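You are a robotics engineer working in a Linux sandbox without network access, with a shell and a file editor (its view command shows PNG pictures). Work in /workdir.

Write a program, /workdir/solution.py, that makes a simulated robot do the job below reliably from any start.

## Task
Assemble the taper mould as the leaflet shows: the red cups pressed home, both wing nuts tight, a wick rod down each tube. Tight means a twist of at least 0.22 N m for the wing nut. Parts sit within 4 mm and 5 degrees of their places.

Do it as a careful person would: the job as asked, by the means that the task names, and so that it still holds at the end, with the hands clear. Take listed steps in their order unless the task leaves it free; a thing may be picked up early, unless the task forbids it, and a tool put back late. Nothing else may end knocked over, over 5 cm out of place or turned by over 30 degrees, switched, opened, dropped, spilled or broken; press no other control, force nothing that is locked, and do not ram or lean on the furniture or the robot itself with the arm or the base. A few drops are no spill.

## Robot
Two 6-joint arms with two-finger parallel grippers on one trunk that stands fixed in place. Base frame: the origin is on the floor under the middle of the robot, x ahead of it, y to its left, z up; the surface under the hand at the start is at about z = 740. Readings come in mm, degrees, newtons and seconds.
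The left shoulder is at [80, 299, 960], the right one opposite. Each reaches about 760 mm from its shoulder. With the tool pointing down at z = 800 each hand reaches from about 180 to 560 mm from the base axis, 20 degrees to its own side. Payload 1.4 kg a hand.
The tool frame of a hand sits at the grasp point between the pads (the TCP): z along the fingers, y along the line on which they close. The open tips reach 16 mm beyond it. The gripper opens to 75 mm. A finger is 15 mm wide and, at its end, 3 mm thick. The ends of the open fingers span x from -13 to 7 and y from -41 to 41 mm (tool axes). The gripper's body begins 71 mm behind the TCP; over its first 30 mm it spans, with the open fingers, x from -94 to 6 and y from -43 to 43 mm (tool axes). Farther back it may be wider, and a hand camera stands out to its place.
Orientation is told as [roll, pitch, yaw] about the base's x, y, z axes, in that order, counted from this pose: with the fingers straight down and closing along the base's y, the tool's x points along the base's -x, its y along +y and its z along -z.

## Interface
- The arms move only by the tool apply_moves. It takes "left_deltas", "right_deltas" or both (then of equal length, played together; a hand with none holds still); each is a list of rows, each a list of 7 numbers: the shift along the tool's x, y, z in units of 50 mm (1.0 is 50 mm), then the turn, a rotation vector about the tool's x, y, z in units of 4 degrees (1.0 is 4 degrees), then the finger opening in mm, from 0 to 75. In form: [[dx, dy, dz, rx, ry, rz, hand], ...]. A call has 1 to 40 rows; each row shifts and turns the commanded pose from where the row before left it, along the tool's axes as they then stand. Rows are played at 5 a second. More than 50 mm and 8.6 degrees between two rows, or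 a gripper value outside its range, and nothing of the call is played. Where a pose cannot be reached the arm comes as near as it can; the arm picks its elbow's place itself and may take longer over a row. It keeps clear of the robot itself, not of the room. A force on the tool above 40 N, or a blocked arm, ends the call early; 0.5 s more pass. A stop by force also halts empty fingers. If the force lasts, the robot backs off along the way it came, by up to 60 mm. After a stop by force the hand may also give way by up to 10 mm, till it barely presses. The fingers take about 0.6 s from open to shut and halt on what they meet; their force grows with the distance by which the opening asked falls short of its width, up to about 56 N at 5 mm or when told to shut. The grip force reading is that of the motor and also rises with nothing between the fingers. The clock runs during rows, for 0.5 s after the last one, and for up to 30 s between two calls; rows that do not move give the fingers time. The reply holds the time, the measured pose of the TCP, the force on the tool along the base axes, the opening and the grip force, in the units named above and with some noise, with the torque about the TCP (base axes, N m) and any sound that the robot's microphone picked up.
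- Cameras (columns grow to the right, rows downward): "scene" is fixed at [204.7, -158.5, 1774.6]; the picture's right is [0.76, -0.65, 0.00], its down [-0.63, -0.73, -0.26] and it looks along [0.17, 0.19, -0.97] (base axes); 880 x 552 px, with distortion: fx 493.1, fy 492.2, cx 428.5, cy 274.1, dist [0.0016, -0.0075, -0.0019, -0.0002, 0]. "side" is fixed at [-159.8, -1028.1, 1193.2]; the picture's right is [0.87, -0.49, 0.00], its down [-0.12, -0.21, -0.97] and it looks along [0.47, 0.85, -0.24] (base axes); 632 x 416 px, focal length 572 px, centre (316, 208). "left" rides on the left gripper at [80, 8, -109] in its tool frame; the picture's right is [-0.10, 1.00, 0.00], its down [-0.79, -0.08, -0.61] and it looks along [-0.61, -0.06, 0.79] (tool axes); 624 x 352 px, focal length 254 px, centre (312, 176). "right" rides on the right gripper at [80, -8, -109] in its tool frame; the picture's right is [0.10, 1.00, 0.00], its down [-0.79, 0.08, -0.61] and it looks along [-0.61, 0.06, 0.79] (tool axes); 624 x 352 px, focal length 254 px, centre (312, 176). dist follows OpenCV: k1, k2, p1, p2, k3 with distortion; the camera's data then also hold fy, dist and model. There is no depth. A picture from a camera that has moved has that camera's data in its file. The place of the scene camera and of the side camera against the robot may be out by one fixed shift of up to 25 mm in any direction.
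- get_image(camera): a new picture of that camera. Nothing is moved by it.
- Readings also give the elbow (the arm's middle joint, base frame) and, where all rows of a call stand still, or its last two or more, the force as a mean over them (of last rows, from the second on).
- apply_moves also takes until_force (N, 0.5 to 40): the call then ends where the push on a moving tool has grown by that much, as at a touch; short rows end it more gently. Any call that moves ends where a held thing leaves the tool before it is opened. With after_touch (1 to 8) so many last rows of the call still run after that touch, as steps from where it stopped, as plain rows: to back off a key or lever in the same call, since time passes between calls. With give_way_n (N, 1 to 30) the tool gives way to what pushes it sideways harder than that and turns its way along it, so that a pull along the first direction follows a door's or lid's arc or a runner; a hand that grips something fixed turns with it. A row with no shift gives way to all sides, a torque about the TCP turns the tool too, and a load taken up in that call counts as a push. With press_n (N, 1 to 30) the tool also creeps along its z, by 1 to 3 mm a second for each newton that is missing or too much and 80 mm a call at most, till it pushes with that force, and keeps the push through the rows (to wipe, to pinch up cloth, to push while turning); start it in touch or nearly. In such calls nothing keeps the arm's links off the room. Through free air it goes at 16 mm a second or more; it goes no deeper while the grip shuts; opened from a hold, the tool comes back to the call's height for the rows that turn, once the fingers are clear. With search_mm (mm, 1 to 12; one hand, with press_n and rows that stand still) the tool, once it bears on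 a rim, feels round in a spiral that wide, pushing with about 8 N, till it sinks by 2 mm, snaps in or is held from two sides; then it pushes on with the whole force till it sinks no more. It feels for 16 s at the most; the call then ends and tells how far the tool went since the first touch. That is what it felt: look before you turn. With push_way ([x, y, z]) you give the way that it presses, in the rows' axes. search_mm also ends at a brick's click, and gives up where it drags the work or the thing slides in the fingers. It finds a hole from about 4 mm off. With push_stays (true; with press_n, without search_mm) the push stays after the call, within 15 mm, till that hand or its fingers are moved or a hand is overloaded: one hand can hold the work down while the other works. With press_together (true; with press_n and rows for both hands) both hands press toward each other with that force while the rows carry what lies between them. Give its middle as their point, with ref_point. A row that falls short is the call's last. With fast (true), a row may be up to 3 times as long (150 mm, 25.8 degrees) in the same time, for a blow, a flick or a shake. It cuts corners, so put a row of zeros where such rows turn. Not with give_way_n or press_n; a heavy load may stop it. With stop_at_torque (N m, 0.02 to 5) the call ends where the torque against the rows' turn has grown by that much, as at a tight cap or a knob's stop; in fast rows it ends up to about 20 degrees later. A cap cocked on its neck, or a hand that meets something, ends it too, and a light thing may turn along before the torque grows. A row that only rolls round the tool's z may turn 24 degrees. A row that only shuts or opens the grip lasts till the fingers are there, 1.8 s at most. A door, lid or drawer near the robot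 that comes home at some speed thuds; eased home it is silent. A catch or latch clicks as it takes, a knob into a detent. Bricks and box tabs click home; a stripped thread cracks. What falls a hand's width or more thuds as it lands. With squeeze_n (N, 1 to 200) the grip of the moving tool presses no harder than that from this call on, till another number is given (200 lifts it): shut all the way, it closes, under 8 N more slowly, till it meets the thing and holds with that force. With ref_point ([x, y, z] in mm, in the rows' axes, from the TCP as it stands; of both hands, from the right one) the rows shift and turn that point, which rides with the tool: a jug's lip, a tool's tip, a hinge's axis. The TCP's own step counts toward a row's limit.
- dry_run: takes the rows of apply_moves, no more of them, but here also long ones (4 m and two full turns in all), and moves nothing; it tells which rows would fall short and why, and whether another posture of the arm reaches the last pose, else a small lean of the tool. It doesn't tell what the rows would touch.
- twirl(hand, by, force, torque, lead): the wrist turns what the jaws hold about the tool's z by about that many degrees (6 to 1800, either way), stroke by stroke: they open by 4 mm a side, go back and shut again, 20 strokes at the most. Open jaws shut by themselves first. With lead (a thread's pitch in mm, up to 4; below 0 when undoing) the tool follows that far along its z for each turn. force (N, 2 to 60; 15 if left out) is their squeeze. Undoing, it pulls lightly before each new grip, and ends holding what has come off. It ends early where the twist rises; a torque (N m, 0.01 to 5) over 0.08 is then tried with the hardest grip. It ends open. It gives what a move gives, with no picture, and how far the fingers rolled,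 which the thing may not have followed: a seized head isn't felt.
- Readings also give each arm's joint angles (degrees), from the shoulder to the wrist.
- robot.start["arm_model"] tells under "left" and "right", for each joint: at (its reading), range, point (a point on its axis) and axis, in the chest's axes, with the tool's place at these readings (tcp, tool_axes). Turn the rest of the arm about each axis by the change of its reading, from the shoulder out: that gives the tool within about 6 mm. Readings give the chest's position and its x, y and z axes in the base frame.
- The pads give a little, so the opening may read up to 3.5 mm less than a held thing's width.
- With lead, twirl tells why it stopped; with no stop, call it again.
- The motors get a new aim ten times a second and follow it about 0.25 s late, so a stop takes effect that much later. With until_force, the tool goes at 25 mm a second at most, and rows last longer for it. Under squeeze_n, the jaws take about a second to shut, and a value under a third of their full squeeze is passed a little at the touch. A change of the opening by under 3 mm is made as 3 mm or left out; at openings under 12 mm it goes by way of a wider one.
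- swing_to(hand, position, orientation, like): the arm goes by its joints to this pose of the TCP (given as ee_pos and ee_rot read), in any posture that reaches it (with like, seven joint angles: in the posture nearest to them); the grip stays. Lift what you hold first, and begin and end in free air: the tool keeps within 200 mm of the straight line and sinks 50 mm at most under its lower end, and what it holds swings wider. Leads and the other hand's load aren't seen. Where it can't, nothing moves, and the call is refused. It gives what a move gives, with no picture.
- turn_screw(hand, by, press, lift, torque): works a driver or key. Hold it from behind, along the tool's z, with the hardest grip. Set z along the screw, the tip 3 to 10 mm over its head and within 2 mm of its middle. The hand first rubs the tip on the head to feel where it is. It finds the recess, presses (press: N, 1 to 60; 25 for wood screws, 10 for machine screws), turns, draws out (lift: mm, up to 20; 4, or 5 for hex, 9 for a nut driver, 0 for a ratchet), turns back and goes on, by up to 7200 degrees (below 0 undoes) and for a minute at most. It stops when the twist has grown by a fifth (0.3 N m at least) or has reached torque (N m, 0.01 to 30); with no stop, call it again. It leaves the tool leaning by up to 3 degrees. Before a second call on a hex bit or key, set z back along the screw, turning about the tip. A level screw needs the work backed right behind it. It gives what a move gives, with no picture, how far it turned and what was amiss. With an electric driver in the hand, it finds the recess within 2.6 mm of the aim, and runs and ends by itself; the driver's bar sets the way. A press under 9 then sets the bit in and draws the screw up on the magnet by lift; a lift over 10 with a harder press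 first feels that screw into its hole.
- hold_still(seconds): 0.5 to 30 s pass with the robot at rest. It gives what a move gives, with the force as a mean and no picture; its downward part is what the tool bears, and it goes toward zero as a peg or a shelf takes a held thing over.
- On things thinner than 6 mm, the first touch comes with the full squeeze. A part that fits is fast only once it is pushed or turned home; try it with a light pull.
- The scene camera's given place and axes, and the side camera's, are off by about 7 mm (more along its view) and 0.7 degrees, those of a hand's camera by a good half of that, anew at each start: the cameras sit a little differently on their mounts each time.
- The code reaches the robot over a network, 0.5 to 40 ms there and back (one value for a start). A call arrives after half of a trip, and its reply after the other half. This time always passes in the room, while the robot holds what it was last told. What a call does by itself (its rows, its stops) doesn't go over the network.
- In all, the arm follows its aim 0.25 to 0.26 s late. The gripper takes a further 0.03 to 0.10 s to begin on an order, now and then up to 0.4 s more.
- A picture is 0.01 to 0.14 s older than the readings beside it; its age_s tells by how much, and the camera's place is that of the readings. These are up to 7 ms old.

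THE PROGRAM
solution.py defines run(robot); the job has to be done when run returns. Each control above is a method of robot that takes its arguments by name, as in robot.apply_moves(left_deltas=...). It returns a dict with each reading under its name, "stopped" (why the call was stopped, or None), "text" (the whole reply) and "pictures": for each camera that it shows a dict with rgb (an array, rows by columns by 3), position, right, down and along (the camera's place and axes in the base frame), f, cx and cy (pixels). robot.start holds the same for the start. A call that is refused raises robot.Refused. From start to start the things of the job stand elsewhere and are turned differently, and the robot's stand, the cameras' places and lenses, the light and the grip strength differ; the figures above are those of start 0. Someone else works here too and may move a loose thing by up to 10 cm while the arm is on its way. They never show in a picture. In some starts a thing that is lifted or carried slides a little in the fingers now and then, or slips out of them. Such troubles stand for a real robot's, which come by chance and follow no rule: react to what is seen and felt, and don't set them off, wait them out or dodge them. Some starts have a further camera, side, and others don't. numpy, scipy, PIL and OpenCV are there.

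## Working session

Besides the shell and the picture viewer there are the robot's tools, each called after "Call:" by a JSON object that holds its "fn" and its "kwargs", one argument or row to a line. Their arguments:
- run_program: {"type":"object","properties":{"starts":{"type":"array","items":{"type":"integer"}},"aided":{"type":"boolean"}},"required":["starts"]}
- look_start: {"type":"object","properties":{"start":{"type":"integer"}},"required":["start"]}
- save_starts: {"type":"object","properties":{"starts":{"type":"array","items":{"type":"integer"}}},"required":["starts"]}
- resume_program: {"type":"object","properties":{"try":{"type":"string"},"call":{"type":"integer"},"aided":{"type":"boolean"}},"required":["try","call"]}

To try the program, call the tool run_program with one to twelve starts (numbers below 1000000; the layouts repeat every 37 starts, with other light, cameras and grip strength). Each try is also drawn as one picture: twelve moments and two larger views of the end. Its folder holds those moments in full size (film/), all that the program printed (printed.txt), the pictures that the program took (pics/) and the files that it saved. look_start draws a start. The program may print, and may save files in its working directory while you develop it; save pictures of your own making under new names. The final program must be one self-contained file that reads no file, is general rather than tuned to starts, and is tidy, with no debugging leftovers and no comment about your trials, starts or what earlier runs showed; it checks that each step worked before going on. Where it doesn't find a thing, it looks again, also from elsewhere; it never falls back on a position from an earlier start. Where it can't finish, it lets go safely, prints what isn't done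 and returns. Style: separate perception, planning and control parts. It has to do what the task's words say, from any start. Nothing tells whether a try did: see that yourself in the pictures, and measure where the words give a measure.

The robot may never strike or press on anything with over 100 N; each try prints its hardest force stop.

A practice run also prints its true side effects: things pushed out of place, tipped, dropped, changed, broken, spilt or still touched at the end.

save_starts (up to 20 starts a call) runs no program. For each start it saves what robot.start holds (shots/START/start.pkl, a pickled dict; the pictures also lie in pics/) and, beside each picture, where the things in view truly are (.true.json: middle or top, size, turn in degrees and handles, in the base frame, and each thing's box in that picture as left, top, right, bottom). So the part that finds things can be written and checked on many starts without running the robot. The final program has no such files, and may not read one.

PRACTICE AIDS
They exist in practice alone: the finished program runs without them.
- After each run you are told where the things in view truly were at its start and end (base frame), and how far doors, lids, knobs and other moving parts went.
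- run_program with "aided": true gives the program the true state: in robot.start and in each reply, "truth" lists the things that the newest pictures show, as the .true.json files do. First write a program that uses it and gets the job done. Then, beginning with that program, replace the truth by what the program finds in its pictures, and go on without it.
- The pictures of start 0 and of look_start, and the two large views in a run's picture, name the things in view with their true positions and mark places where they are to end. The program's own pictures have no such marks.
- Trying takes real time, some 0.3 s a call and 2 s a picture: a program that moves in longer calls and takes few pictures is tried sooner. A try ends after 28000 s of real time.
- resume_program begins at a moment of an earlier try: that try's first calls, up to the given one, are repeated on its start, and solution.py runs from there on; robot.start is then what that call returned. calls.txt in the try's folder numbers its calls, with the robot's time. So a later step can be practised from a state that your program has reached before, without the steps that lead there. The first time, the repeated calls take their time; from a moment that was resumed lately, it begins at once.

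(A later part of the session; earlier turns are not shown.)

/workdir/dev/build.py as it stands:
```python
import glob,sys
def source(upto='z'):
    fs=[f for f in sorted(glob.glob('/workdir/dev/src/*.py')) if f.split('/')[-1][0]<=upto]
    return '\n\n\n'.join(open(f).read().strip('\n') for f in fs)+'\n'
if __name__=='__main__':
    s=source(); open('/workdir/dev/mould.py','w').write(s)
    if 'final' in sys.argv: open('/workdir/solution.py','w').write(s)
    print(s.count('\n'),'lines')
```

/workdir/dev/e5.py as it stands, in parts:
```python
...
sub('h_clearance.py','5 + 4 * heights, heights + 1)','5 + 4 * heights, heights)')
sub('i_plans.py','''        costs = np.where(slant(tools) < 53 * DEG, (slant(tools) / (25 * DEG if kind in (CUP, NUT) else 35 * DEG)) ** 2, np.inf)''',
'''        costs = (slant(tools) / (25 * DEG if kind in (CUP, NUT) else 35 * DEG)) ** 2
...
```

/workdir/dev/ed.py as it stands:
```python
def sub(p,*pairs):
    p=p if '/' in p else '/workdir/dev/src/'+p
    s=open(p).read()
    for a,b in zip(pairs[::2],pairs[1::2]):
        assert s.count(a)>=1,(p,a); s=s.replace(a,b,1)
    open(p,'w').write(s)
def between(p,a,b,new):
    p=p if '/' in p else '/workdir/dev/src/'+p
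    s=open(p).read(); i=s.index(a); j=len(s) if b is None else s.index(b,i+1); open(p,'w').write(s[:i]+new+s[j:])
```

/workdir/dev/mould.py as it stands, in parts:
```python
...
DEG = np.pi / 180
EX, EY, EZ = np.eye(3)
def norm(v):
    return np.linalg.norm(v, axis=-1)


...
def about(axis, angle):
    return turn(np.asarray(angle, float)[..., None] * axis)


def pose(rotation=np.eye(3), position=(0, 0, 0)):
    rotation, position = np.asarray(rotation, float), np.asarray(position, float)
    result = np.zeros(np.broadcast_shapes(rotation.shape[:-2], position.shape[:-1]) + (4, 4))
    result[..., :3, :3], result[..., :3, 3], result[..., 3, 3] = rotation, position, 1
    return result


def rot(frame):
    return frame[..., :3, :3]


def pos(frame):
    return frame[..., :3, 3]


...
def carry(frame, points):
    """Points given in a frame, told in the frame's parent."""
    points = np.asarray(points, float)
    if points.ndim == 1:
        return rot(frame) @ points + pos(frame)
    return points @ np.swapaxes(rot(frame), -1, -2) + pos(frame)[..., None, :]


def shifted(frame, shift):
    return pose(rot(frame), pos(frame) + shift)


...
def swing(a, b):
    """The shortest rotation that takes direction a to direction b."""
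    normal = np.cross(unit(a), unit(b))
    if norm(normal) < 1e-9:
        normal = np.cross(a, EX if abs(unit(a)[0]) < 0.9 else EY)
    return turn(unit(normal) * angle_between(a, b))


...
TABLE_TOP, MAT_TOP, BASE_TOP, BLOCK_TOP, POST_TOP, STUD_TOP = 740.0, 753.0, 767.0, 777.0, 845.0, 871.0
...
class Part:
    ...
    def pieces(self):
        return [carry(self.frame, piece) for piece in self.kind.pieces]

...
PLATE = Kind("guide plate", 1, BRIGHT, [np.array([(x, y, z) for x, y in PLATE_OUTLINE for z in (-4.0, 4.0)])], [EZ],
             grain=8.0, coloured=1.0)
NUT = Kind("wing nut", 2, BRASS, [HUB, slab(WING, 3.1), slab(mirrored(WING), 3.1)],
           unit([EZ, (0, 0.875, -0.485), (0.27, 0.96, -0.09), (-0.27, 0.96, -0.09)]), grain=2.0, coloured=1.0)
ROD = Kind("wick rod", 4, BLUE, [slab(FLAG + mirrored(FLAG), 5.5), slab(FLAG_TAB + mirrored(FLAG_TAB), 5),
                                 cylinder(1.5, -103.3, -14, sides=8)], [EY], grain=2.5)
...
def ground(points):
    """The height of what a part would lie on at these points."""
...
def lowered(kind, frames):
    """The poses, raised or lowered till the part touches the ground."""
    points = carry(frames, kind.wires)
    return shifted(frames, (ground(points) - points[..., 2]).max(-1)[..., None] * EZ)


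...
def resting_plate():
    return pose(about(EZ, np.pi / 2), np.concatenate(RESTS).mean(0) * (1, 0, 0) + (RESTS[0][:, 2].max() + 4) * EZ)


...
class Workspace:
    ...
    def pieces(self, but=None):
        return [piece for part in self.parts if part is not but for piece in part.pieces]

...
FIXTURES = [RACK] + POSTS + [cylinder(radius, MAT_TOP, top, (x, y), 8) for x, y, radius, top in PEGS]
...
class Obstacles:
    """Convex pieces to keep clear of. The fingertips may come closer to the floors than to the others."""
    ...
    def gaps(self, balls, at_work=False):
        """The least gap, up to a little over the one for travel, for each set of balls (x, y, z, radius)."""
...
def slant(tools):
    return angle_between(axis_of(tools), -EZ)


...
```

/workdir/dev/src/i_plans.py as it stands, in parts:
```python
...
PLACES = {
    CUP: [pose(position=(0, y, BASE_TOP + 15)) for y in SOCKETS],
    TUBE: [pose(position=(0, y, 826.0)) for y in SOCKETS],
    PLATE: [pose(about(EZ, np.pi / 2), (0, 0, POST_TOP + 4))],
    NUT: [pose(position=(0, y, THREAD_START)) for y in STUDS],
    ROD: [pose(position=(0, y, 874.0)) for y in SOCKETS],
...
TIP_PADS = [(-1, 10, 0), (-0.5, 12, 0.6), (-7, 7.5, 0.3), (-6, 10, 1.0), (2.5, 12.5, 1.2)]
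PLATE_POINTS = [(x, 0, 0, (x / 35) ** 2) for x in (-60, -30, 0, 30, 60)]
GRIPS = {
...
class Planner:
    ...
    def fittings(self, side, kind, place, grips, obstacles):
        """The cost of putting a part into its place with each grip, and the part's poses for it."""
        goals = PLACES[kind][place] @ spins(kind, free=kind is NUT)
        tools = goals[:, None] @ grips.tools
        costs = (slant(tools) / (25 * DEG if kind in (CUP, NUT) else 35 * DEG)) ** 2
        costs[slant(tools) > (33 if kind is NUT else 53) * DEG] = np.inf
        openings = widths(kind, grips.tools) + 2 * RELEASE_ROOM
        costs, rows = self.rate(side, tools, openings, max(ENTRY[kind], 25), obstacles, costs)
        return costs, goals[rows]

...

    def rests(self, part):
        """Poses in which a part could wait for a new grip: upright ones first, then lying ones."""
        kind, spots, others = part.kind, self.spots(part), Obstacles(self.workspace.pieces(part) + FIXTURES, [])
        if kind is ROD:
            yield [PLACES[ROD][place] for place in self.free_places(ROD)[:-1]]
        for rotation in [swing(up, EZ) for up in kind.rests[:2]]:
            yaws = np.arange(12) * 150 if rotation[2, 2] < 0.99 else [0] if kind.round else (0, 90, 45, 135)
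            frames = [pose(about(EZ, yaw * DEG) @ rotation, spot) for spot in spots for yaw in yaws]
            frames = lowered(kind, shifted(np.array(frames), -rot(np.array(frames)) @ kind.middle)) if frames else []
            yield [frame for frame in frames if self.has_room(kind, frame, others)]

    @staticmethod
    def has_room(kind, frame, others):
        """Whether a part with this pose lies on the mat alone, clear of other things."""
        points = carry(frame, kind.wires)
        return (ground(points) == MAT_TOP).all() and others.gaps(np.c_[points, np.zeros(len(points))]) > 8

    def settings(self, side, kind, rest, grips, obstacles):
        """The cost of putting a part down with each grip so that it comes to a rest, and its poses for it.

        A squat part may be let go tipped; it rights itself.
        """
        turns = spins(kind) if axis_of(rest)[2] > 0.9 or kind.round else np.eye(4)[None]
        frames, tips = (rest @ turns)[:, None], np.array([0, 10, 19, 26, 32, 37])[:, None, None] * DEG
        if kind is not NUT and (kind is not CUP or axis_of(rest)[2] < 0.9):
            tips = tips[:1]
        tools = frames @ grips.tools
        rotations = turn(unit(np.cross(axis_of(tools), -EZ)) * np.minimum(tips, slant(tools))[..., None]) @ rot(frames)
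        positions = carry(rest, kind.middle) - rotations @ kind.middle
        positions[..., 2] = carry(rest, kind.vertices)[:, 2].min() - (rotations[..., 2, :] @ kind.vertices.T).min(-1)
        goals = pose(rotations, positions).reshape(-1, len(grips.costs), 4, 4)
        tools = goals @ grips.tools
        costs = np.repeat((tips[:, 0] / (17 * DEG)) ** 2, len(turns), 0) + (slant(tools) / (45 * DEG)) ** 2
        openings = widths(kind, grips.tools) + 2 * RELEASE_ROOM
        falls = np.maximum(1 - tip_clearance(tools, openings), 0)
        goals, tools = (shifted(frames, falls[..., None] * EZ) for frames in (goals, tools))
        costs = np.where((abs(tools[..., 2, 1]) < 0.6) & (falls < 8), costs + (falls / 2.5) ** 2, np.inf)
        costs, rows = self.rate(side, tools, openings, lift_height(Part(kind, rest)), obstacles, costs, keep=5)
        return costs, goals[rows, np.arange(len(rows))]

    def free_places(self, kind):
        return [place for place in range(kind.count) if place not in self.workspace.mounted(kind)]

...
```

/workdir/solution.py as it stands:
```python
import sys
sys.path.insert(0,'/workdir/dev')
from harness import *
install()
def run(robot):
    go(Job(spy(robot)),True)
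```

```bash
cd /workdir/dev; python3 - <<'EOF'
from ed import *
between('i_plans.py',"    def rests(self, part):","    def settings(self",'''    def rests(self, part):
        """Groups of poses in which a part could wait for a new grip, the most useful first."""
        def free(frames):
            balls = np.pad(carry(frames, kind.wires), ((0, 0), (0, 0), (0, 1)))
            return frames[others.gaps(balls) > 8]

        kind, others = part.kind, Obstacles(self.workspace.pieces(part) + FIXTURES, [])
        if kind is ROD:
            yield [PLACES[ROD][place] for place in self.free_places(ROD)[:-1]]
        if kind is PLATE:
            yield free(shifted(resting_plate(), np.array([(-23, y, 0) for y in (42, -42, 0)])))
        spots = self.spots(part)
        for rotation in [swing(up, EZ) for up in kind.rests[:2]] * bool(spots):
            yaws = np.arange(12) * 150 if rotation[2, 2] < 0.99 else [0] if kind.round else (0, 90, 45, 135)
            frames = np.array([pose(about(EZ, yaw * DEG) @ rotation, spot) for spot in spots for yaw in yaws])
            frames = lowered(kind, shifted(frames, -rot(frames) @ kind.middle))
            yield free(frames[(ground(carry(frames, kind.wires)) == MAT_TOP).all(1)])

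''')
sub('i_plans.py',"for x in (-60, -30, 0, 30, 60)]","for x in range(-120, 121, 30)]")
EOF
python3 build.py;  K=P python3 t17.py $(seq 0 36) | sed 's/C: T: //; s/N: R: //' | paste - - 
```

```text
2396 lines
0 [460  30] P: r26>26 sk14 off0 0s	1 [510  30] P: l33>33 sk14 off121 0s
2 [460 -20] P: r26>26 sk14 off0 0s	3 [510 -20] P: l20>20 sk14 off125 0s
4 [510 -20] P: r40>40 sk14 off122 0s	5 [ 460 -120] P: r20>20 sk14 off1 0s
6 [ 510 -120] P: r33>33 sk14 off1 0s	7 [510  80] P: l20>20 sk14 off125 0s
8 [460 -20] P: r26>26 sk14 off0 0s	9 [510 -70] P: r33>33 sk14 off121 0s
10 [460  30] P: l33>33 sk14 off1 0s	11 [410 -20] P: r23>23 sk0 off0 0s
12 [ 510 -120] P: r22>22 sk22 off57 0s	13 [510 -20] P: r22>22 sk22 off123 0s
14 [510  30] P: l20>20 sk14 off119 0s	15 [460 -20] P: l20>20 sk14 off119 1s
16 [460  30] P: l26>26 sk14 off0 0s	17 [510 -70] P: r33>33 sk14 off121 0s
18 [510  30] P: l40>40 sk14 off122 0s	19 [ 460 -120] P: r20>20 sk14 off1 0s
20 [510 -70] P: r33>33 sk14 off1 0s	21 [410  30] P: l30>30 sk0 off0 0s
22 [460  30] P: l33>33 sk14 off1 0s	23 [510 -70] P: r22>22 sk22 off57 0s
24 [510  80] P: l22>22 sk22 off123 0s	25 [410 -70] P: r15>15 sk0 off0 0s
26 [510  30] P: l20>20 sk14 off125 0s	27 [ 460 -120] P: r23>23 sk0 off30 0s
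28 [510 -70] P: r33>33 sk14 off1 0s	29 [510 -20] P: r20>20 sk14 off119 0s
30 [ 460 -120] P: r23>23 sk0 off0 0s	31 [410 -70] P: r23>23 sk0 off0 0s
32 [510 -70] P: r22>22 sk22 off123 0s	33 [510  30] P: l22>22 sk22 off123 0s
34 [510  80] P: l22>22 sk22 off123 0s	35 [460 -20] P: r26>26 sk14 off0 0s
36 [460  30] P: l33>33 sk14 off1 0s	
```

```bash
cd /workdir/dev; python3 - <<'EOF'
from ed import *
sub('i_plans.py',"(x, 0, 0, (x / 35) ** 2)","(x, 0, 0, (x / 90) ** 2)",
"        costs[slant(tools) > (33 if kind is NUT else 53) * DEG] = np.inf\n",
"        costs += (norm(pos(grips.tools)[:, :2]) / 28) ** 2 * (kind is PLATE)\n        costs[slant(tools) > (33 if kind is NUT else 53) * DEG] = np.inf\n")
EOF
python3 build.py;  K=P python3 t17.py 1 3 4 7 9 12 13 14 15 17 18 23 24 26 27 29 32 33 34 | sed 's/C: T: //; s/N: R: //' 
```

```text
2397 lines
1 [510  30] P: l33>33 sk14 off121s[104  41]-90 l26>26 sk14 off42 1s
3 [510 -20] P: l47>47 sk14 off34s[104  41]-90 l26>26 sk14 off42 1s
4 [510 -20] P: r22>22 sk22 off63s[104 -42]-90 r33>33 sk14 off43 1s
7 [510  80] P: l47>47 sk14 off34s[104  41]-90 l26>26 sk14 off42 1s
9 [510 -70] P: r47>47 sk14 off34s[104 -42]90 r26>26 sk14 off42 1s
12 [ 510 -120] P: r22>22 sk22 off57 0s
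13 [510 -20] P: r22>22 sk22 off123 1s
14 [510  30] P: l20>20 sk14 off65s[104  42]90 l26>26 sk14 off42 1s
15 [460 -20] P: r26>26 sk14 off60s[104  42]90 l26>26 sk14 off42 1s
17 [510 -70] P: r22>22 sk22 off33s[104   0]-90 r33>33 sk14 off1 1s
18 [510  30] P: l22>22 sk22 off63s[104  42]90 l33>33 sk14 off43 1s
23 [510 -70] P: r22>22 sk22 off57 0s
24 [510  80] P: l22>22 sk22 off63s[104  42]90 l33>33 sk14 off43 1s
26 [510  30] P: l20>20 sk14 off125s[104  42]90 l33>33 sk14 off43 1s
27 [ 460 -120] P: r20>20 sk14 off1 0s
29 [510 -20] P: r20>20 sk14 off65s[104 -42]-90 r26>26 sk14 off42 1s
32 [510 -70] P: r22>22 sk22 off63s[104 -42]-90 r33>33 sk14 off43 1s
33 [510  30] P: l22>22 sk22 off123 1s
34 [510  80] P: l22>22 sk22 off63s[104  42]90 l33>33 sk14 off43 1s
```

```bash
cd /workdir; cat solution.py; echo ------; cat dev/harness.py; echo ------; wc -l dev/src/*
```

```text
import sys
sys.path.insert(0,'/workdir/dev')
from harness import *
install()
def run(robot):
    go(Job(spy(robot)),True)
------
"""dev harness: logging, checkpoints, truth comparison"""
import gzip,sys,pickle,time,os,traceback,functools
sys.path.insert(0,'/workdir/dev')
import importlib.util,shutil
if not os.path.exists('mould.py') and os.getcwd()!='/workdir': shutil.copy('/workdir/dev/mould.py','mould_used.py')
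import mould
from mould import *
cv2.setNumThreads(1)
np.set_printoptions(precision=1,suppress=True,linewidth=220)
NAME={'cup':CUP,'tube':TUBE,'nut':NUT,'rod':ROD,'plate':PLATE}
KN={k.name:k for k in KINDS}
Kind.__reduce__=lambda self:(kind_named,(self.name,))
def kind_named(n): return KN[n]
class St: calls=0; t=0; truth=[]; base=None; log=None; rec=[]; nv=0; job=None
def log(*a):
    if St.log is None: St.log=open('log.txt','w')
    print(f'{St.calls:4d} {St.t:4.0f}',*a,file=St.log,flush=True)
class Spy:
    def __init__(s,r): s.r=r; s.start=r.start; s.Refused=r.Refused; s.note(r.start)
    def note(s,rep):
        St.t=rep.get('t',St.t) or St.t
        T=rep.get('truth')
        if T is not None and St.base is not None:
            T=T['things'] if isinstance(T,dict) else T
            St.truth=[(next((k for n,k in NAME.items() if n in t['name']),None),np.array(t['centre'])-St.base,t['yaw'],t['tilt']) for t in T]
    def __getattr__(s,n):
        if n=='r': raise AttributeError
        f=getattr(s.r,n)
        def g(**k):
            rep=f(**k); St.calls+=1; s.note(rep)
            snd=[l for l in rep['text'].split('\n') if l.startswith('heard')]
            if snd or rep.get('stopped'): log('   !!',rep.get('stopped') or '',*snd)
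            return rep
        return g
    def __reduce__(s): return (int,(0,))
def centre(kind,frame): V=kind.vertices; return carry(frame,(V.min(0)+V.max(0))/2)
def vs_truth(kind,frame):
    c=centre(kind,frame); L=[t for t in St.truth if t[0] is kind]
    s=f'{kind.name.split()[-1]} {c} tilt {angle_between(axis_of(frame),EZ)/DEG:.0f}'
    if L:
        t=min(L,key=lambda t:norm(t[1]-c))
        if norm(t[1]-c)<40: s+=f' err {c-t[1]} ttilt {t[3]} tyaw {t[2]:.0f}'
    return s
def state(a):
    return f'tcp {pos(a.tool)} sl {slant(a.tool)/DEG:.0f} F {a.force} M {(a.moment*100).round().astype(int)} w {a.width} g {a.grip_force:.0f}'
def wrap(cls,name,after=None,before=None):
    if not hasattr(cls,name): return
    f=getattr(cls,name)
    @functools.wraps(f)
    def g(self,*a,**k):
        if before: before(self,*a,**k)
        t0=time.process_time(); r=f(self,*a,**k); St.cpu=time.process_time()-t0
        if after: after(self,r,*a,**k)
        return r
    setattr(cls,name,g)
def held(h): return ' held '+vs_truth(h.part.kind,h.arm.tool@invert(h.grip)) if h.part else ''
def after_observe(h,v,*a,**k):
    if v is None: log('  LOOK FAILED'); return
    f=getattr(v,'fit',None); s=f'  look{St.nv} {h.arm.side[0]} '+(f'{f.found}/{f.sought} s{f.surprise:.0f} m{pos(v.camera@invert(h.arm.model.seat()))-pos(h.arm.tool)}' if f else '')+f' cpu{St.cpu:.1f}'
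    if h.part and hasattr(v,'held'): s+=f' hf {v.held.found}/{v.held.sought} s{v.held.surprise:.0f} d{difference(v.held.frame,invert(h.grip))/[1,1,1,DEG,DEG,DEG]}'+held(h)
    log(s+' n='+''.join(str(len(h.workspace.loose(k))) for k in(CUP,TUBE,PLATE,NUT,ROD)))
    os.makedirs('views',exist_ok=True)
    w=copy.copy(v); w.likenesses={}; w.rgb=cv2.imencode('.png',v.rgb)[1]; w.free=cv2.imencode('.png',v.free)[1]
    w.side,w.width,w.seat,w.tool,w.truth=h.arm.side,h.arm.width,h.arm.model.seat(),h.arm.tool,St.truth
    w.hold=(h.part.kind,h.grip) if h.part else None; w.parts=[(p.kind,p.frame,p.place) for p in h.workspace.parts]
    pickle.dump(w,open(f'views/{St.nv:03d}.pkl','wb')); St.nv+=1
def load_view(path):
    w=pickle.load(open(path,'rb')); w.rgb=cv2.imdecode(w.rgb,1); w.free=cv2.imdecode(w.free,0); return w
def after_play(a,r,*x,**k): St.rec.append((St.calls,St.t,a.side,a.command,a.joints,a.bias,a.force,a.moment,a.width,a.tool))
def checkpoint(job,*a,**k):
    if not St.ck: return
    os.makedirs('ck',exist_ok=True)
    for h in job.hands.values(): h.arm.reply={k:v for k,v in h.arm.reply.items() if k!='pictures'}
    with gzip.open(f'ck/{St.calls}.pkl','wb',compresslevel=1) as f: f.write(pickle.dumps((job,St.calls,St.base)))
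    log('checkpoint',St.calls)
St.ck=True
View.__getstate__=lambda v:{**v.__dict__,'likenesses':{}}
def load_ck(path):
    b=open(path,'rb').read(); job,c,base=pickle.loads(gzip.decompress(b) if b[:2]==b'\x1f\x8b' else b); W=job.workspace
    if not hasattr(W,'lost'): W.lost={}; W.held=next((h.part for h in job.hands.values() if h.part),None); job.unsurveyed=[]
    return job,c,base
def go(job,begin=False,kinds=ORDER):
    try:
        if begin: job.begin()
        done=all(job.mount(k) for k in kinds); job.end(); log('DONE' if done else 'NOT DONE'); print('done',done)
    except Exception as e:
        log(traceback.format_exc()); print(repr(e))
    inventory(job); finish()
def resume(robot,path):
    job,St.calls,St.base=load_ck(path); job.robot=Spy(robot)
    for h in job.hands.values(): h.arm.robot=job.robot
    return job
def finish(): pickle.dump(St.rec,open('rec.pkl','wb')); log('cpu',round(time.process_time()))
def install():
    wrap(Hand,'observe',after_observe); wrap(Arm,'play',after_play)
    wrap(Arm,'settle',lambda a,r,g,p=(0,0,0),**k:log('  settled',carry(a.tool,p)-carry(g,p),state(a)))
    wrap(Arm,'sink',lambda a,r,g,p=(0,0,0),*x,**k:log('  sunk',carry(a.tool,p)-carry(g,p),state(a)))
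    wrap(Hand,'take',lambda h,r,p:log(' took',state(h.arm)),lambda h,p:log('TAKE',p.side,vs_truth(p.part.kind,p.part.frame),f'cost {p.cost:.1f} slant {slant(p.tool)/DEG:.0f} open {p.opening:.0f}'))
    wrap(Planner,'revised',lambda P,r,p:log('  revised',vs_truth(p.part.kind,p.part.frame)))
    wrap(Planner,'plan_taking',lambda P,r,*a,**k:log(f'planned cpu{St.cpu:.1f} {r.cost:.1f}'))
    wrap(Planner,'plan_putting',lambda P,r,s,p,g:log(f' PUT {r.place} cost {r.cost:.1f} cpu{St.cpu:.1f}',*( (pos(r.goal),f'slant {slant(r.goal@g)/DEG:.0f}') if r.goal is not None else ())))
    wrap(Hand,'press_home',lambda h,r,*a,**k:log('  pressed',state(h.arm)))
    wrap(Hand,'stir',lambda h,r,g,rad:log('  stirred',rad,f'{h.height_over(g):.1f}',state(h.arm)))
    wrap(Job,'inspect',lambda j,r,p,*a,**k:log(' inspected',p))
    def conf(W,r,p,v):
        if hasattr(p,'check'):
            (sh,q),f=p.check; log(f'  confirm {p.kind.name} yaw {yaw_of(f.frame)/DEG:.0f} ev {sh:.2f} {q:.2f} fit {f.found}/{f.sought} d{difference(f.frame,p.frame)/[1,1,1,DEG,DEG,DEG]}',vs_truth(p.kind,p.frame))
    wrap(Workspace,'confirm',conf)
    wrap(Workspace,'lose',None,lambda W,p:log('  LOSE',vs_truth(p.kind,p.frame)))
    wrap(Job,'search',lambda j,r,k:log(' searched',k.name,'missing',j.workspace.missing(k)),lambda j,k:log('SEARCH',k.name))
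    wrap(Planner,'plan_turning',lambda P,r,n:log(f'TURN {r.side} lean {r.lean/DEG:.0f} cost {r.cost:.1f}'))
    wrap(NutTurner,'stroke',lambda t,r,s:log('  stroke',r,f'roll {t.roll/DEG:.0f} yaw {yaw_of(t.nut.frame)/DEG:.0f}',vs_truth(NUT,t.nut.frame),f'tcpz {pos(t.arm.tool)[2]:.1f}'))
    wrap(NutTurner,'wrench',lambda t,r:log('  wrenched',r,state(t.arm)),lambda t:log('  wrench',state(t.arm)))
    wrap(Job,'step',lambda j,r,k:checkpoint(j)); wrap(Job,'recover',lambda j,r:checkpoint(j))
    mould.print=lambda *a:log('INTERR' if 'again' in str(a[0]) else 'SAYS',*a)
    wrap(Hand,'let_go',lambda h,r,*a,**k:log('  let go',vs_truth(r.kind,r.frame),state(h.arm)))
def spy(robot):
    T=robot.start.get('truth')
    if T is not None:
        T=T['things'] if isinstance(T,dict) else T
        c=[t for t in T if t['name']=='guide plate'][0]['centre']; St.base=np.array([c[0]-127,c[1],0.])
    return Spy(robot)
def inventory(job):
    for p in job.workspace.parts: log('   *',p.place,vs_truth(p.kind,p.frame))
------
   130 dev/src/a_geometry.py
   163 dev/src/b_shapes.py
   163 dev/src/c_kinematics.py
   240 dev/src/d_edges.py
   106 dev/src/e_board.py
   321 dev/src/f_parts.py
   134 dev/src/g_workspace.py
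   105 dev/src/h_clearance.py
   411 dev/src/i_plans.py
   192 dev/src/m_arm.py
   184 dev/src/n_hand.py
    68 dev/src/o_nuts.py
   160 dev/src/p_job.py
  2377 total
```

```bash
cd /workdir; cat dev/src/p_job.py dev/src/n_hand.py
```

```text
# ======================================================================================================
# The job
# ======================================================================================================

ORDER = (CUP, TUBE, PLATE, NUT, ROD)
# Where each hand looks first, for the left one: the TCP's place, then the tool's tilt and roll in degrees.
SURVEY = (((-60, 260, 960), 0, 0), ((-20, 300, 960), 0, -90), ((-20, 300, 950), 5, 80), ((-40, 60, 950), 10, 0),
          ((-20, 60, 940), 15, -60), ((-60, 0, 930), 25, 50), ((-40, 150, 920), 0, 10))
SEARCH_POINTS = np.stack(grid([-160, 0, 170], [-370, -185, 0, 185, 370], [MAT_TOP]), 1)
CLOSE_LOOKS = [175, 220, 290]


class Job:
    def __init__(self, robot):
        self.robot, self.random = robot, np.random.default_rng(0)
        self.board = find_board(robot.start["pictures"]["scene"], self.random)
        self.workspace = Workspace(self.board, self.random)
        arms = {side: Arm(robot, side, self.board, self.random) for side in SIDES}
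        self.planner = Planner(self.workspace, {side: arm.model for side, arm in arms.items()})
        self.hands = {side: Hand(arm, self.workspace, self.planner) for side, arm in arms.items()}
        self.unsurveyed = list(SIDES)

    def hand(self, side):
        """The hand of a side, with the other one out of its way."""
        for other in self.hands.values():
            if other.arm.side != side:
                other.park()
        return self.hands[side]

    def overview(self):
        for hand in self.hands.values():
            hand.park()
        view = View(self.robot.get_image(camera="scene")["pictures"]["scene"], invert(self.board))
        for hand in self.hands.values():
            arm = hand.arm
            view.hide(link_pieces(arm.model.shoulder(), chain(arm.joints)[0]), 4)
            view.hide([carry(arm.tool, piece) for piece in hand_pieces(arm.width) + camera_pieces(arm.model.seat())], 4)
        view.camera = fit_camera([view], board_edges, view.camera, spread(20, 1.5), (10, 6, 3, 3)).frame
        if self.workspace.prepare(view, "scene"):
            self.workspace.take_in(view)

    def survey(self, side):
        hand, mirror = self.hand(side), SIDES[side]
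        model = hand.arm.model
        for place, tilt, roll in SURVEY:
            place = np.array(place) * (1, mirror, 1)
            x, y, _ = place - pos(model.shoulder())
            rotation = about(EZ, np.arctan2(y, x)) @ about(EY, -tilt * DEG) @ about(EZ, mirror * roll * DEG)
            hand.travel(raised(model.solve(pose(rotation @ FINGERS_DOWN, place))[0], np.array(0.0)), WIDE_OPEN)
            hand.observe()

    def inspect(self, point, poorness, distances, but=None):
        side, joints = self.planner.viewpoint(point, poorness, self.workspace.screens(but), distances)
        if side is not None:
            hand = self.hand(side)
            hand.travel(joints, WIDE_OPEN)
            hand.observe()

    def search(self, kind):
        """Looks for the missing parts of a kind: from high above, where one was last, then all over the table."""
        last = self.workspace.lost.pop(kind, MAT_TOP * EZ) * (1, 1, 0) + MAT_TOP * EZ
        self.overview()
        for point in [last, *SEARCH_POINTS[np.argsort(norm(SEARCH_POINTS - last))]]:
            if not self.workspace.missing(kind):
                return
            way = unit(EZ + 0.3 * heading(self.random.uniform(0, 2 * np.pi)))
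            self.inspect(point, lambda ways: 12 * (1 - ways @ way), [270, 330])
        self.workspace.lost.pop(kind, None)

    def fetch(self, kind):
        """Takes the part of a kind that is easiest to go on with."""
        for other in KINDS:
            due = other in self.workspace.lost or (other is kind and not self.workspace.loose(kind))
            if due and self.workspace.missing(other):
                self.search(other)
        parts = self.workspace.loose(kind)
        if not parts:
            raise Interrupted(f"a {kind.name} is nowhere to be seen")
        for part in parts:
            self.workspace.sharpen(part)
        taking = self.planner.plan_taking(parts)
        if not np.isfinite(taking.cost):
            part = parts[self.random.integers(len(parts))]
            way = unit(EZ + 0.7 * heading(self.random.uniform(0, 2 * np.pi)))
            self.inspect(part.middle, lambda ways: 6 * (1 - ways @ way), CLOSE_LOOKS, part)
            raise Interrupted(f"no way to take a {kind.name}")
        part = taking.part
        if kind is CUP and part.assurance < 0.5 and part.tilt > 20 * DEG:
            self.inspect(part.middle, lambda ways: 12 * (1 - abs(ways @ axis_of(part.frame))), CLOSE_LOOKS, part)
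        else:
            self.hand(taking.side).take(taking)

    def put(self, hand):
        putting = self.planner.plan_putting(hand.arm.side, hand.part, hand.grip)
        if not np.isfinite(putting.cost):
            raise Interrupted(f"no way to put the {hand.part.kind.name} down")
        if putting.place is None:
            hand.put_down(putting)
        else:
            hand.insert(putting)

    def tighten(self, nut):
        turning = self.planner.plan_turning(nut)
        if not np.isfinite(turning.cost):
            raise Interrupted("no way to turn the nut")
        NutTurner(self.hand(turning.side), nut, turning).run()

    def step(self, kind):
        """Does the next thing for a kind of part."""
        holders = [hand for hand in self.hands.values() if hand.part]
        slack = [nut for nut in self.workspace.mounted(NUT).values() if not nut.tight]
        if self.unsurveyed:
            self.survey(self.unsurveyed[0])
            del self.unsurveyed[0]
        elif holders:
            self.put(holders[0])
        elif slack:
            self.tighten(slack[0])
        else:
            self.fetch(kind)

    def left(self, kind):
        """How many parts of a kind are still to do."""
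        return kind.count - sum(part.tight or kind is not NUT for part in self.workspace.mounted(kind).values())

    def recover(self):
        for hand in self.hands.values():
            if not hand.parked:
                hand.recover()

    def mount(self, kind):
        """Mounts all parts of a kind, and gets clear after each mishap. Tells whether that was done."""
        steps, mishaps = 0, 0
        while self.left(kind) and steps < 20 + 10 * kind.count and mishaps < 8 + 2 * kind.count:
            steps += 1
            try:
                self.step(kind)
            except (Interrupted, self.robot.Refused) as mishap:
                print(f"Trying again: {mishap}.")
                mishaps += 1
                self.recover()
        return not self.left(kind)

    def begin(self):
        for hand in self.hands.values():
            hand.arm.anchor()
        self.overview()

    def end(self):
        for hand in self.hands.values():
            hand.park()


def run(robot):
    job = Job(robot)
    job.begin()
    done = all(job.mount(kind) for kind in ORDER)
    job.end()
    print("The mould is assembled." if done else
          "Not done: " + ", ".join(f"{job.left(kind)} x {kind.name}" for kind in ORDER if job.left(kind)))
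# ======================================================================================================
# Control: handling parts
# ======================================================================================================

SQUEEZE = {CUP: 5, TUBE: 25, PLATE: 45, NUT: 25, ROD: 20}
# A part is lowered in stages: the height over its place that is aimed at, and the one that shows that it is past a rim.
STAGES = {CUP: ((0, 5),), TUBE: ((5, 9), (-3, 3)), PLATE: ((15, 20), (-3, 3.5)), NUT: ((-2, 5),),
          ROD: ((88, 93), (-3, 3))}
STIRS = (0, 2.0, 3.0, 4.5, 6.0)
PUSHES = (15, 22, 27, 31, 35, 39, 44, 50)
FINGERTIPS = (0, 0, 10)
PARKED = np.array([65, -10, 0, 0, 0, 0]) * DEG


class Hand:
    """An arm at work: it travels, looks, takes parts and puts them down."""

    def __init__(self, arm, workspace, planner):
        self.arm, self.workspace, self.planner = arm, workspace, planner
        self.part = self.grip = None
        self.parked = False

    def slide(self, goal, speed=10.0):
        check(self.arm.follow(self.arm.line(goal), speed))

    def rise(self, height, speed=12.0):
        self.slide(shifted(self.arm.tool, height * EZ), speed)

    def travel(self, joints, opening=None):
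        arm = self.arm
        load = carry(invert(self.grip), self.part.kind.wires) if self.part else np.zeros((0, 3))
        width = max(arm.width, opening or 0)
        path = route(arm.model, arm.joints, joints, width, load, self.planner.obstacles())
        self.parked = False
        check(arm.follow(path, 26 if self.part else 34, opening))

    def hover(self, tool, height, opening=None):
        self.travel(raised(self.arm.model.solve(tool)[0], np.array(height)), opening)

    def park(self):
        if not self.parked:
            self.travel(PARKED * (SIDES[self.arm.side], 1, 1, 1, 1, 1))
            self.parked = True

    def observe(self):
        """Takes a picture and learns from it where the arm, what it holds and the other parts are."""
        arm = self.arm
        for _ in range(2):
            view = arm.picture()
            if self.part:
                view.held = fit_held(view, arm.model.seat(), self.part.kind, invert(self.grip), arm.width)
                view.hide([carry(arm.tool @ invert(self.grip), piece) for piece in self.part.kind.pieces], 8)
            unhidden = view.free.copy()
            view.hide(self.workspace.pieces_in_mould(), 1)
            if arm.locate(view) and self.workspace.prepare(view, arm.side):
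                self.workspace.take_in(view)
                view = copy.copy(view)
                view.free = unhidden
                return view
            check(arm.rest(2))
        return None

    def hold(self, part, grip):
        self.part = self.workspace.held = part
        self.grip = grip

    def holds(self):
        return self.part is not None and self.arm.width > 0.45 * widths(self.part.kind, self.grip) - 1

    def recover(self):
        """Gets back into free air after a move that went wrong."""
        self.arm.rest(2)
        if self.part and not self.holds():
            self.part.frame = self.arm.tool @ invert(self.grip)
            self.workspace.disturb(self.part)
            self.workspace.lose(self.part)
            self.hold(None, None)
        self.arm.follow(self.arm.line(shifted(self.arm.tool, 35 * EZ)), 12)
        if not self.arm.command_known:
            self.arm.anchor()

    def take(self, plan):
        arm, part = self.arm, plan.part
        for height in (75.0, 28.0):
            self.hover(plan.tool, height, plan.opening)
            self.observe()
            plan = self.planner.revised(plan)
        low = tip_clearance(plan.tool, plan.opening) < 2.5
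        arm.settle(shifted(plan.tool, (9 if part.kind is NUT else 16) * EZ), FINGERTIPS, tolerance=1.0, tries=3)
        arm.sink(shifted(plan.tool, -(4 if low else 1) * EZ), FINGERTIPS, step=3.0)
        check(arm.rest(opening=0, squeeze_n=SQUEEZE[part.kind]))
        self.workspace.disturb(part)
        if not -(10 if part.kind is CUP else 5) < arm.width - widths(part.kind, plan.grip) < 4:
            width = arm.width
            arm.rest(opening=plan.opening)
            raise Interrupted(f"the fingers shut to {width} mm on the {part.kind.name}")
        self.workspace.parts.remove(part)
        self.hold(part, displaced(plan.grip, plan.tool, arm.tool))
        self.observe()
        self.rise(lift_height(part))

    def let_go(self, place=None):
        arm, part = self.arm, self.part
        part.frame, part.views, part.place = arm.tool @ invert(self.grip), [], place
        check(arm.rest(opening=widths(part.kind, self.grip) + 2 * RELEASE_ROOM))
        self.workspace.parts.append(part)
        self.hold(None, None)
        return part

    def put_down(self, plan):
        self.hover(plan.goal @ self.grip, lift_height(Part(self.part.kind, plan.goal)))
        self.observe()
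        self.arm.settle(shifted(plan.goal, 10 * EZ) @ self.grip, tolerance=1.5, tries=1)
        self.arm.sink(shifted(plan.goal, -2.5 * EZ) @ self.grip)
        part = self.let_go()
        self.workspace.disturb(part)
        part.frame = lowered(part.kind, levelled(part.kind, part.frame))
        self.rise(30)

    def foot(self):
        """The middle of the held part's lower end, in the tool's frame."""
        return carry(invert(self.grip), self.part.kind.vertices[:, 2].min() * EZ)

    def aim(self, goal):
        """Brings the held part right above its place."""
        arm, height = self.arm, ENTRY[self.part.kind]
        self.hover(goal @ self.grip, height + 6)
        self.observe()
        for _ in range(2):
            arm.settle(shifted(goal, height * EZ) @ self.grip, self.foot())
            self.observe()
            if arm.miss(shifted(goal, height * EZ) @ self.grip, self.foot()) < 1.0:
                break

    def height_over(self, goal):
        """How much of the way down to a pose the held part still has to go, at its highest corner."""
        ends = self.part.kind.vertices * (1, 1, 0) * (self.part.kind is PLATE)
        return (carry(self.arm.tool @ invert(self.grip), ends) - carry(goal, ends))[:, 2].max()

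    def stir(self, goal, radius):
        """Rubs the held part round on the rim that it bears on, so that it drops in."""
        angles = np.linspace(0, 3 * np.pi, 32)
        radii = radius * np.interp(angles, np.array([0, 0.4, 2.4, 3]) * np.pi, [0, 1, 1, 0])
        steps = np.zeros((len(angles), 6))
        steps[:, :3] = radii[:, None] * heading(angles) + (self.height_over(goal) - 4.5) * EZ
        steps[:, 5] = (self.part.kind is PLATE) * radii * np.sin(2.5 * angles) / STUDS[1]
        self.arm.creep(nudged(goal, steps) @ self.grip, self.foot())

    def lower_in(self, goal):
        """Lowers the held part into its place, and feels for the way wherever it sticks."""
        kind = self.part.kind
        for depth, limit in STAGES[kind]:
            for radius in STIRS:
                if radius:
                    self.stir(goal, radius)
                self.arm.sink(shifted(goal, depth * EZ) @ self.grip, self.foot(), 8.0 if kind is ROD else 2.0)
                if self.height_over(goal) < limit:
                    break
            else:
                raise Interrupted(f"the {kind.name} doesn't go in")

    def press_home(self):
        """Pushes the held cup straight down with growing force till it snaps in."""
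        arm = self.arm
        check(arm.rest(opening=0, squeeze_n=45))
        start, lead, last = arm.joints + arm.bias, arm.yielding(-EZ, self.foot()), 0
        for force in PUSHES:
            if "snap" in arm.sounds or arm.play(start + np.linspace(last, force, 4)[[1, 2, 3, 3], None] * lead):
                break
            last = force
        check(arm.play(np.linspace(arm.command, start, 5)[1:]))
        if "snap" not in arm.sounds:
            raise Interrupted("the cup doesn't snap in")

    def insert(self, plan):
        self.aim(plan.goal)
        self.arm.sounds = ""
        self.lower_in(plan.goal)
        if self.part.kind is CUP:
            self.press_home()
        part = self.let_go(plan.place)
        part.frame = plan.goal
        self.rise(30)
        self.workspace.confirm(part, self.observe())
```

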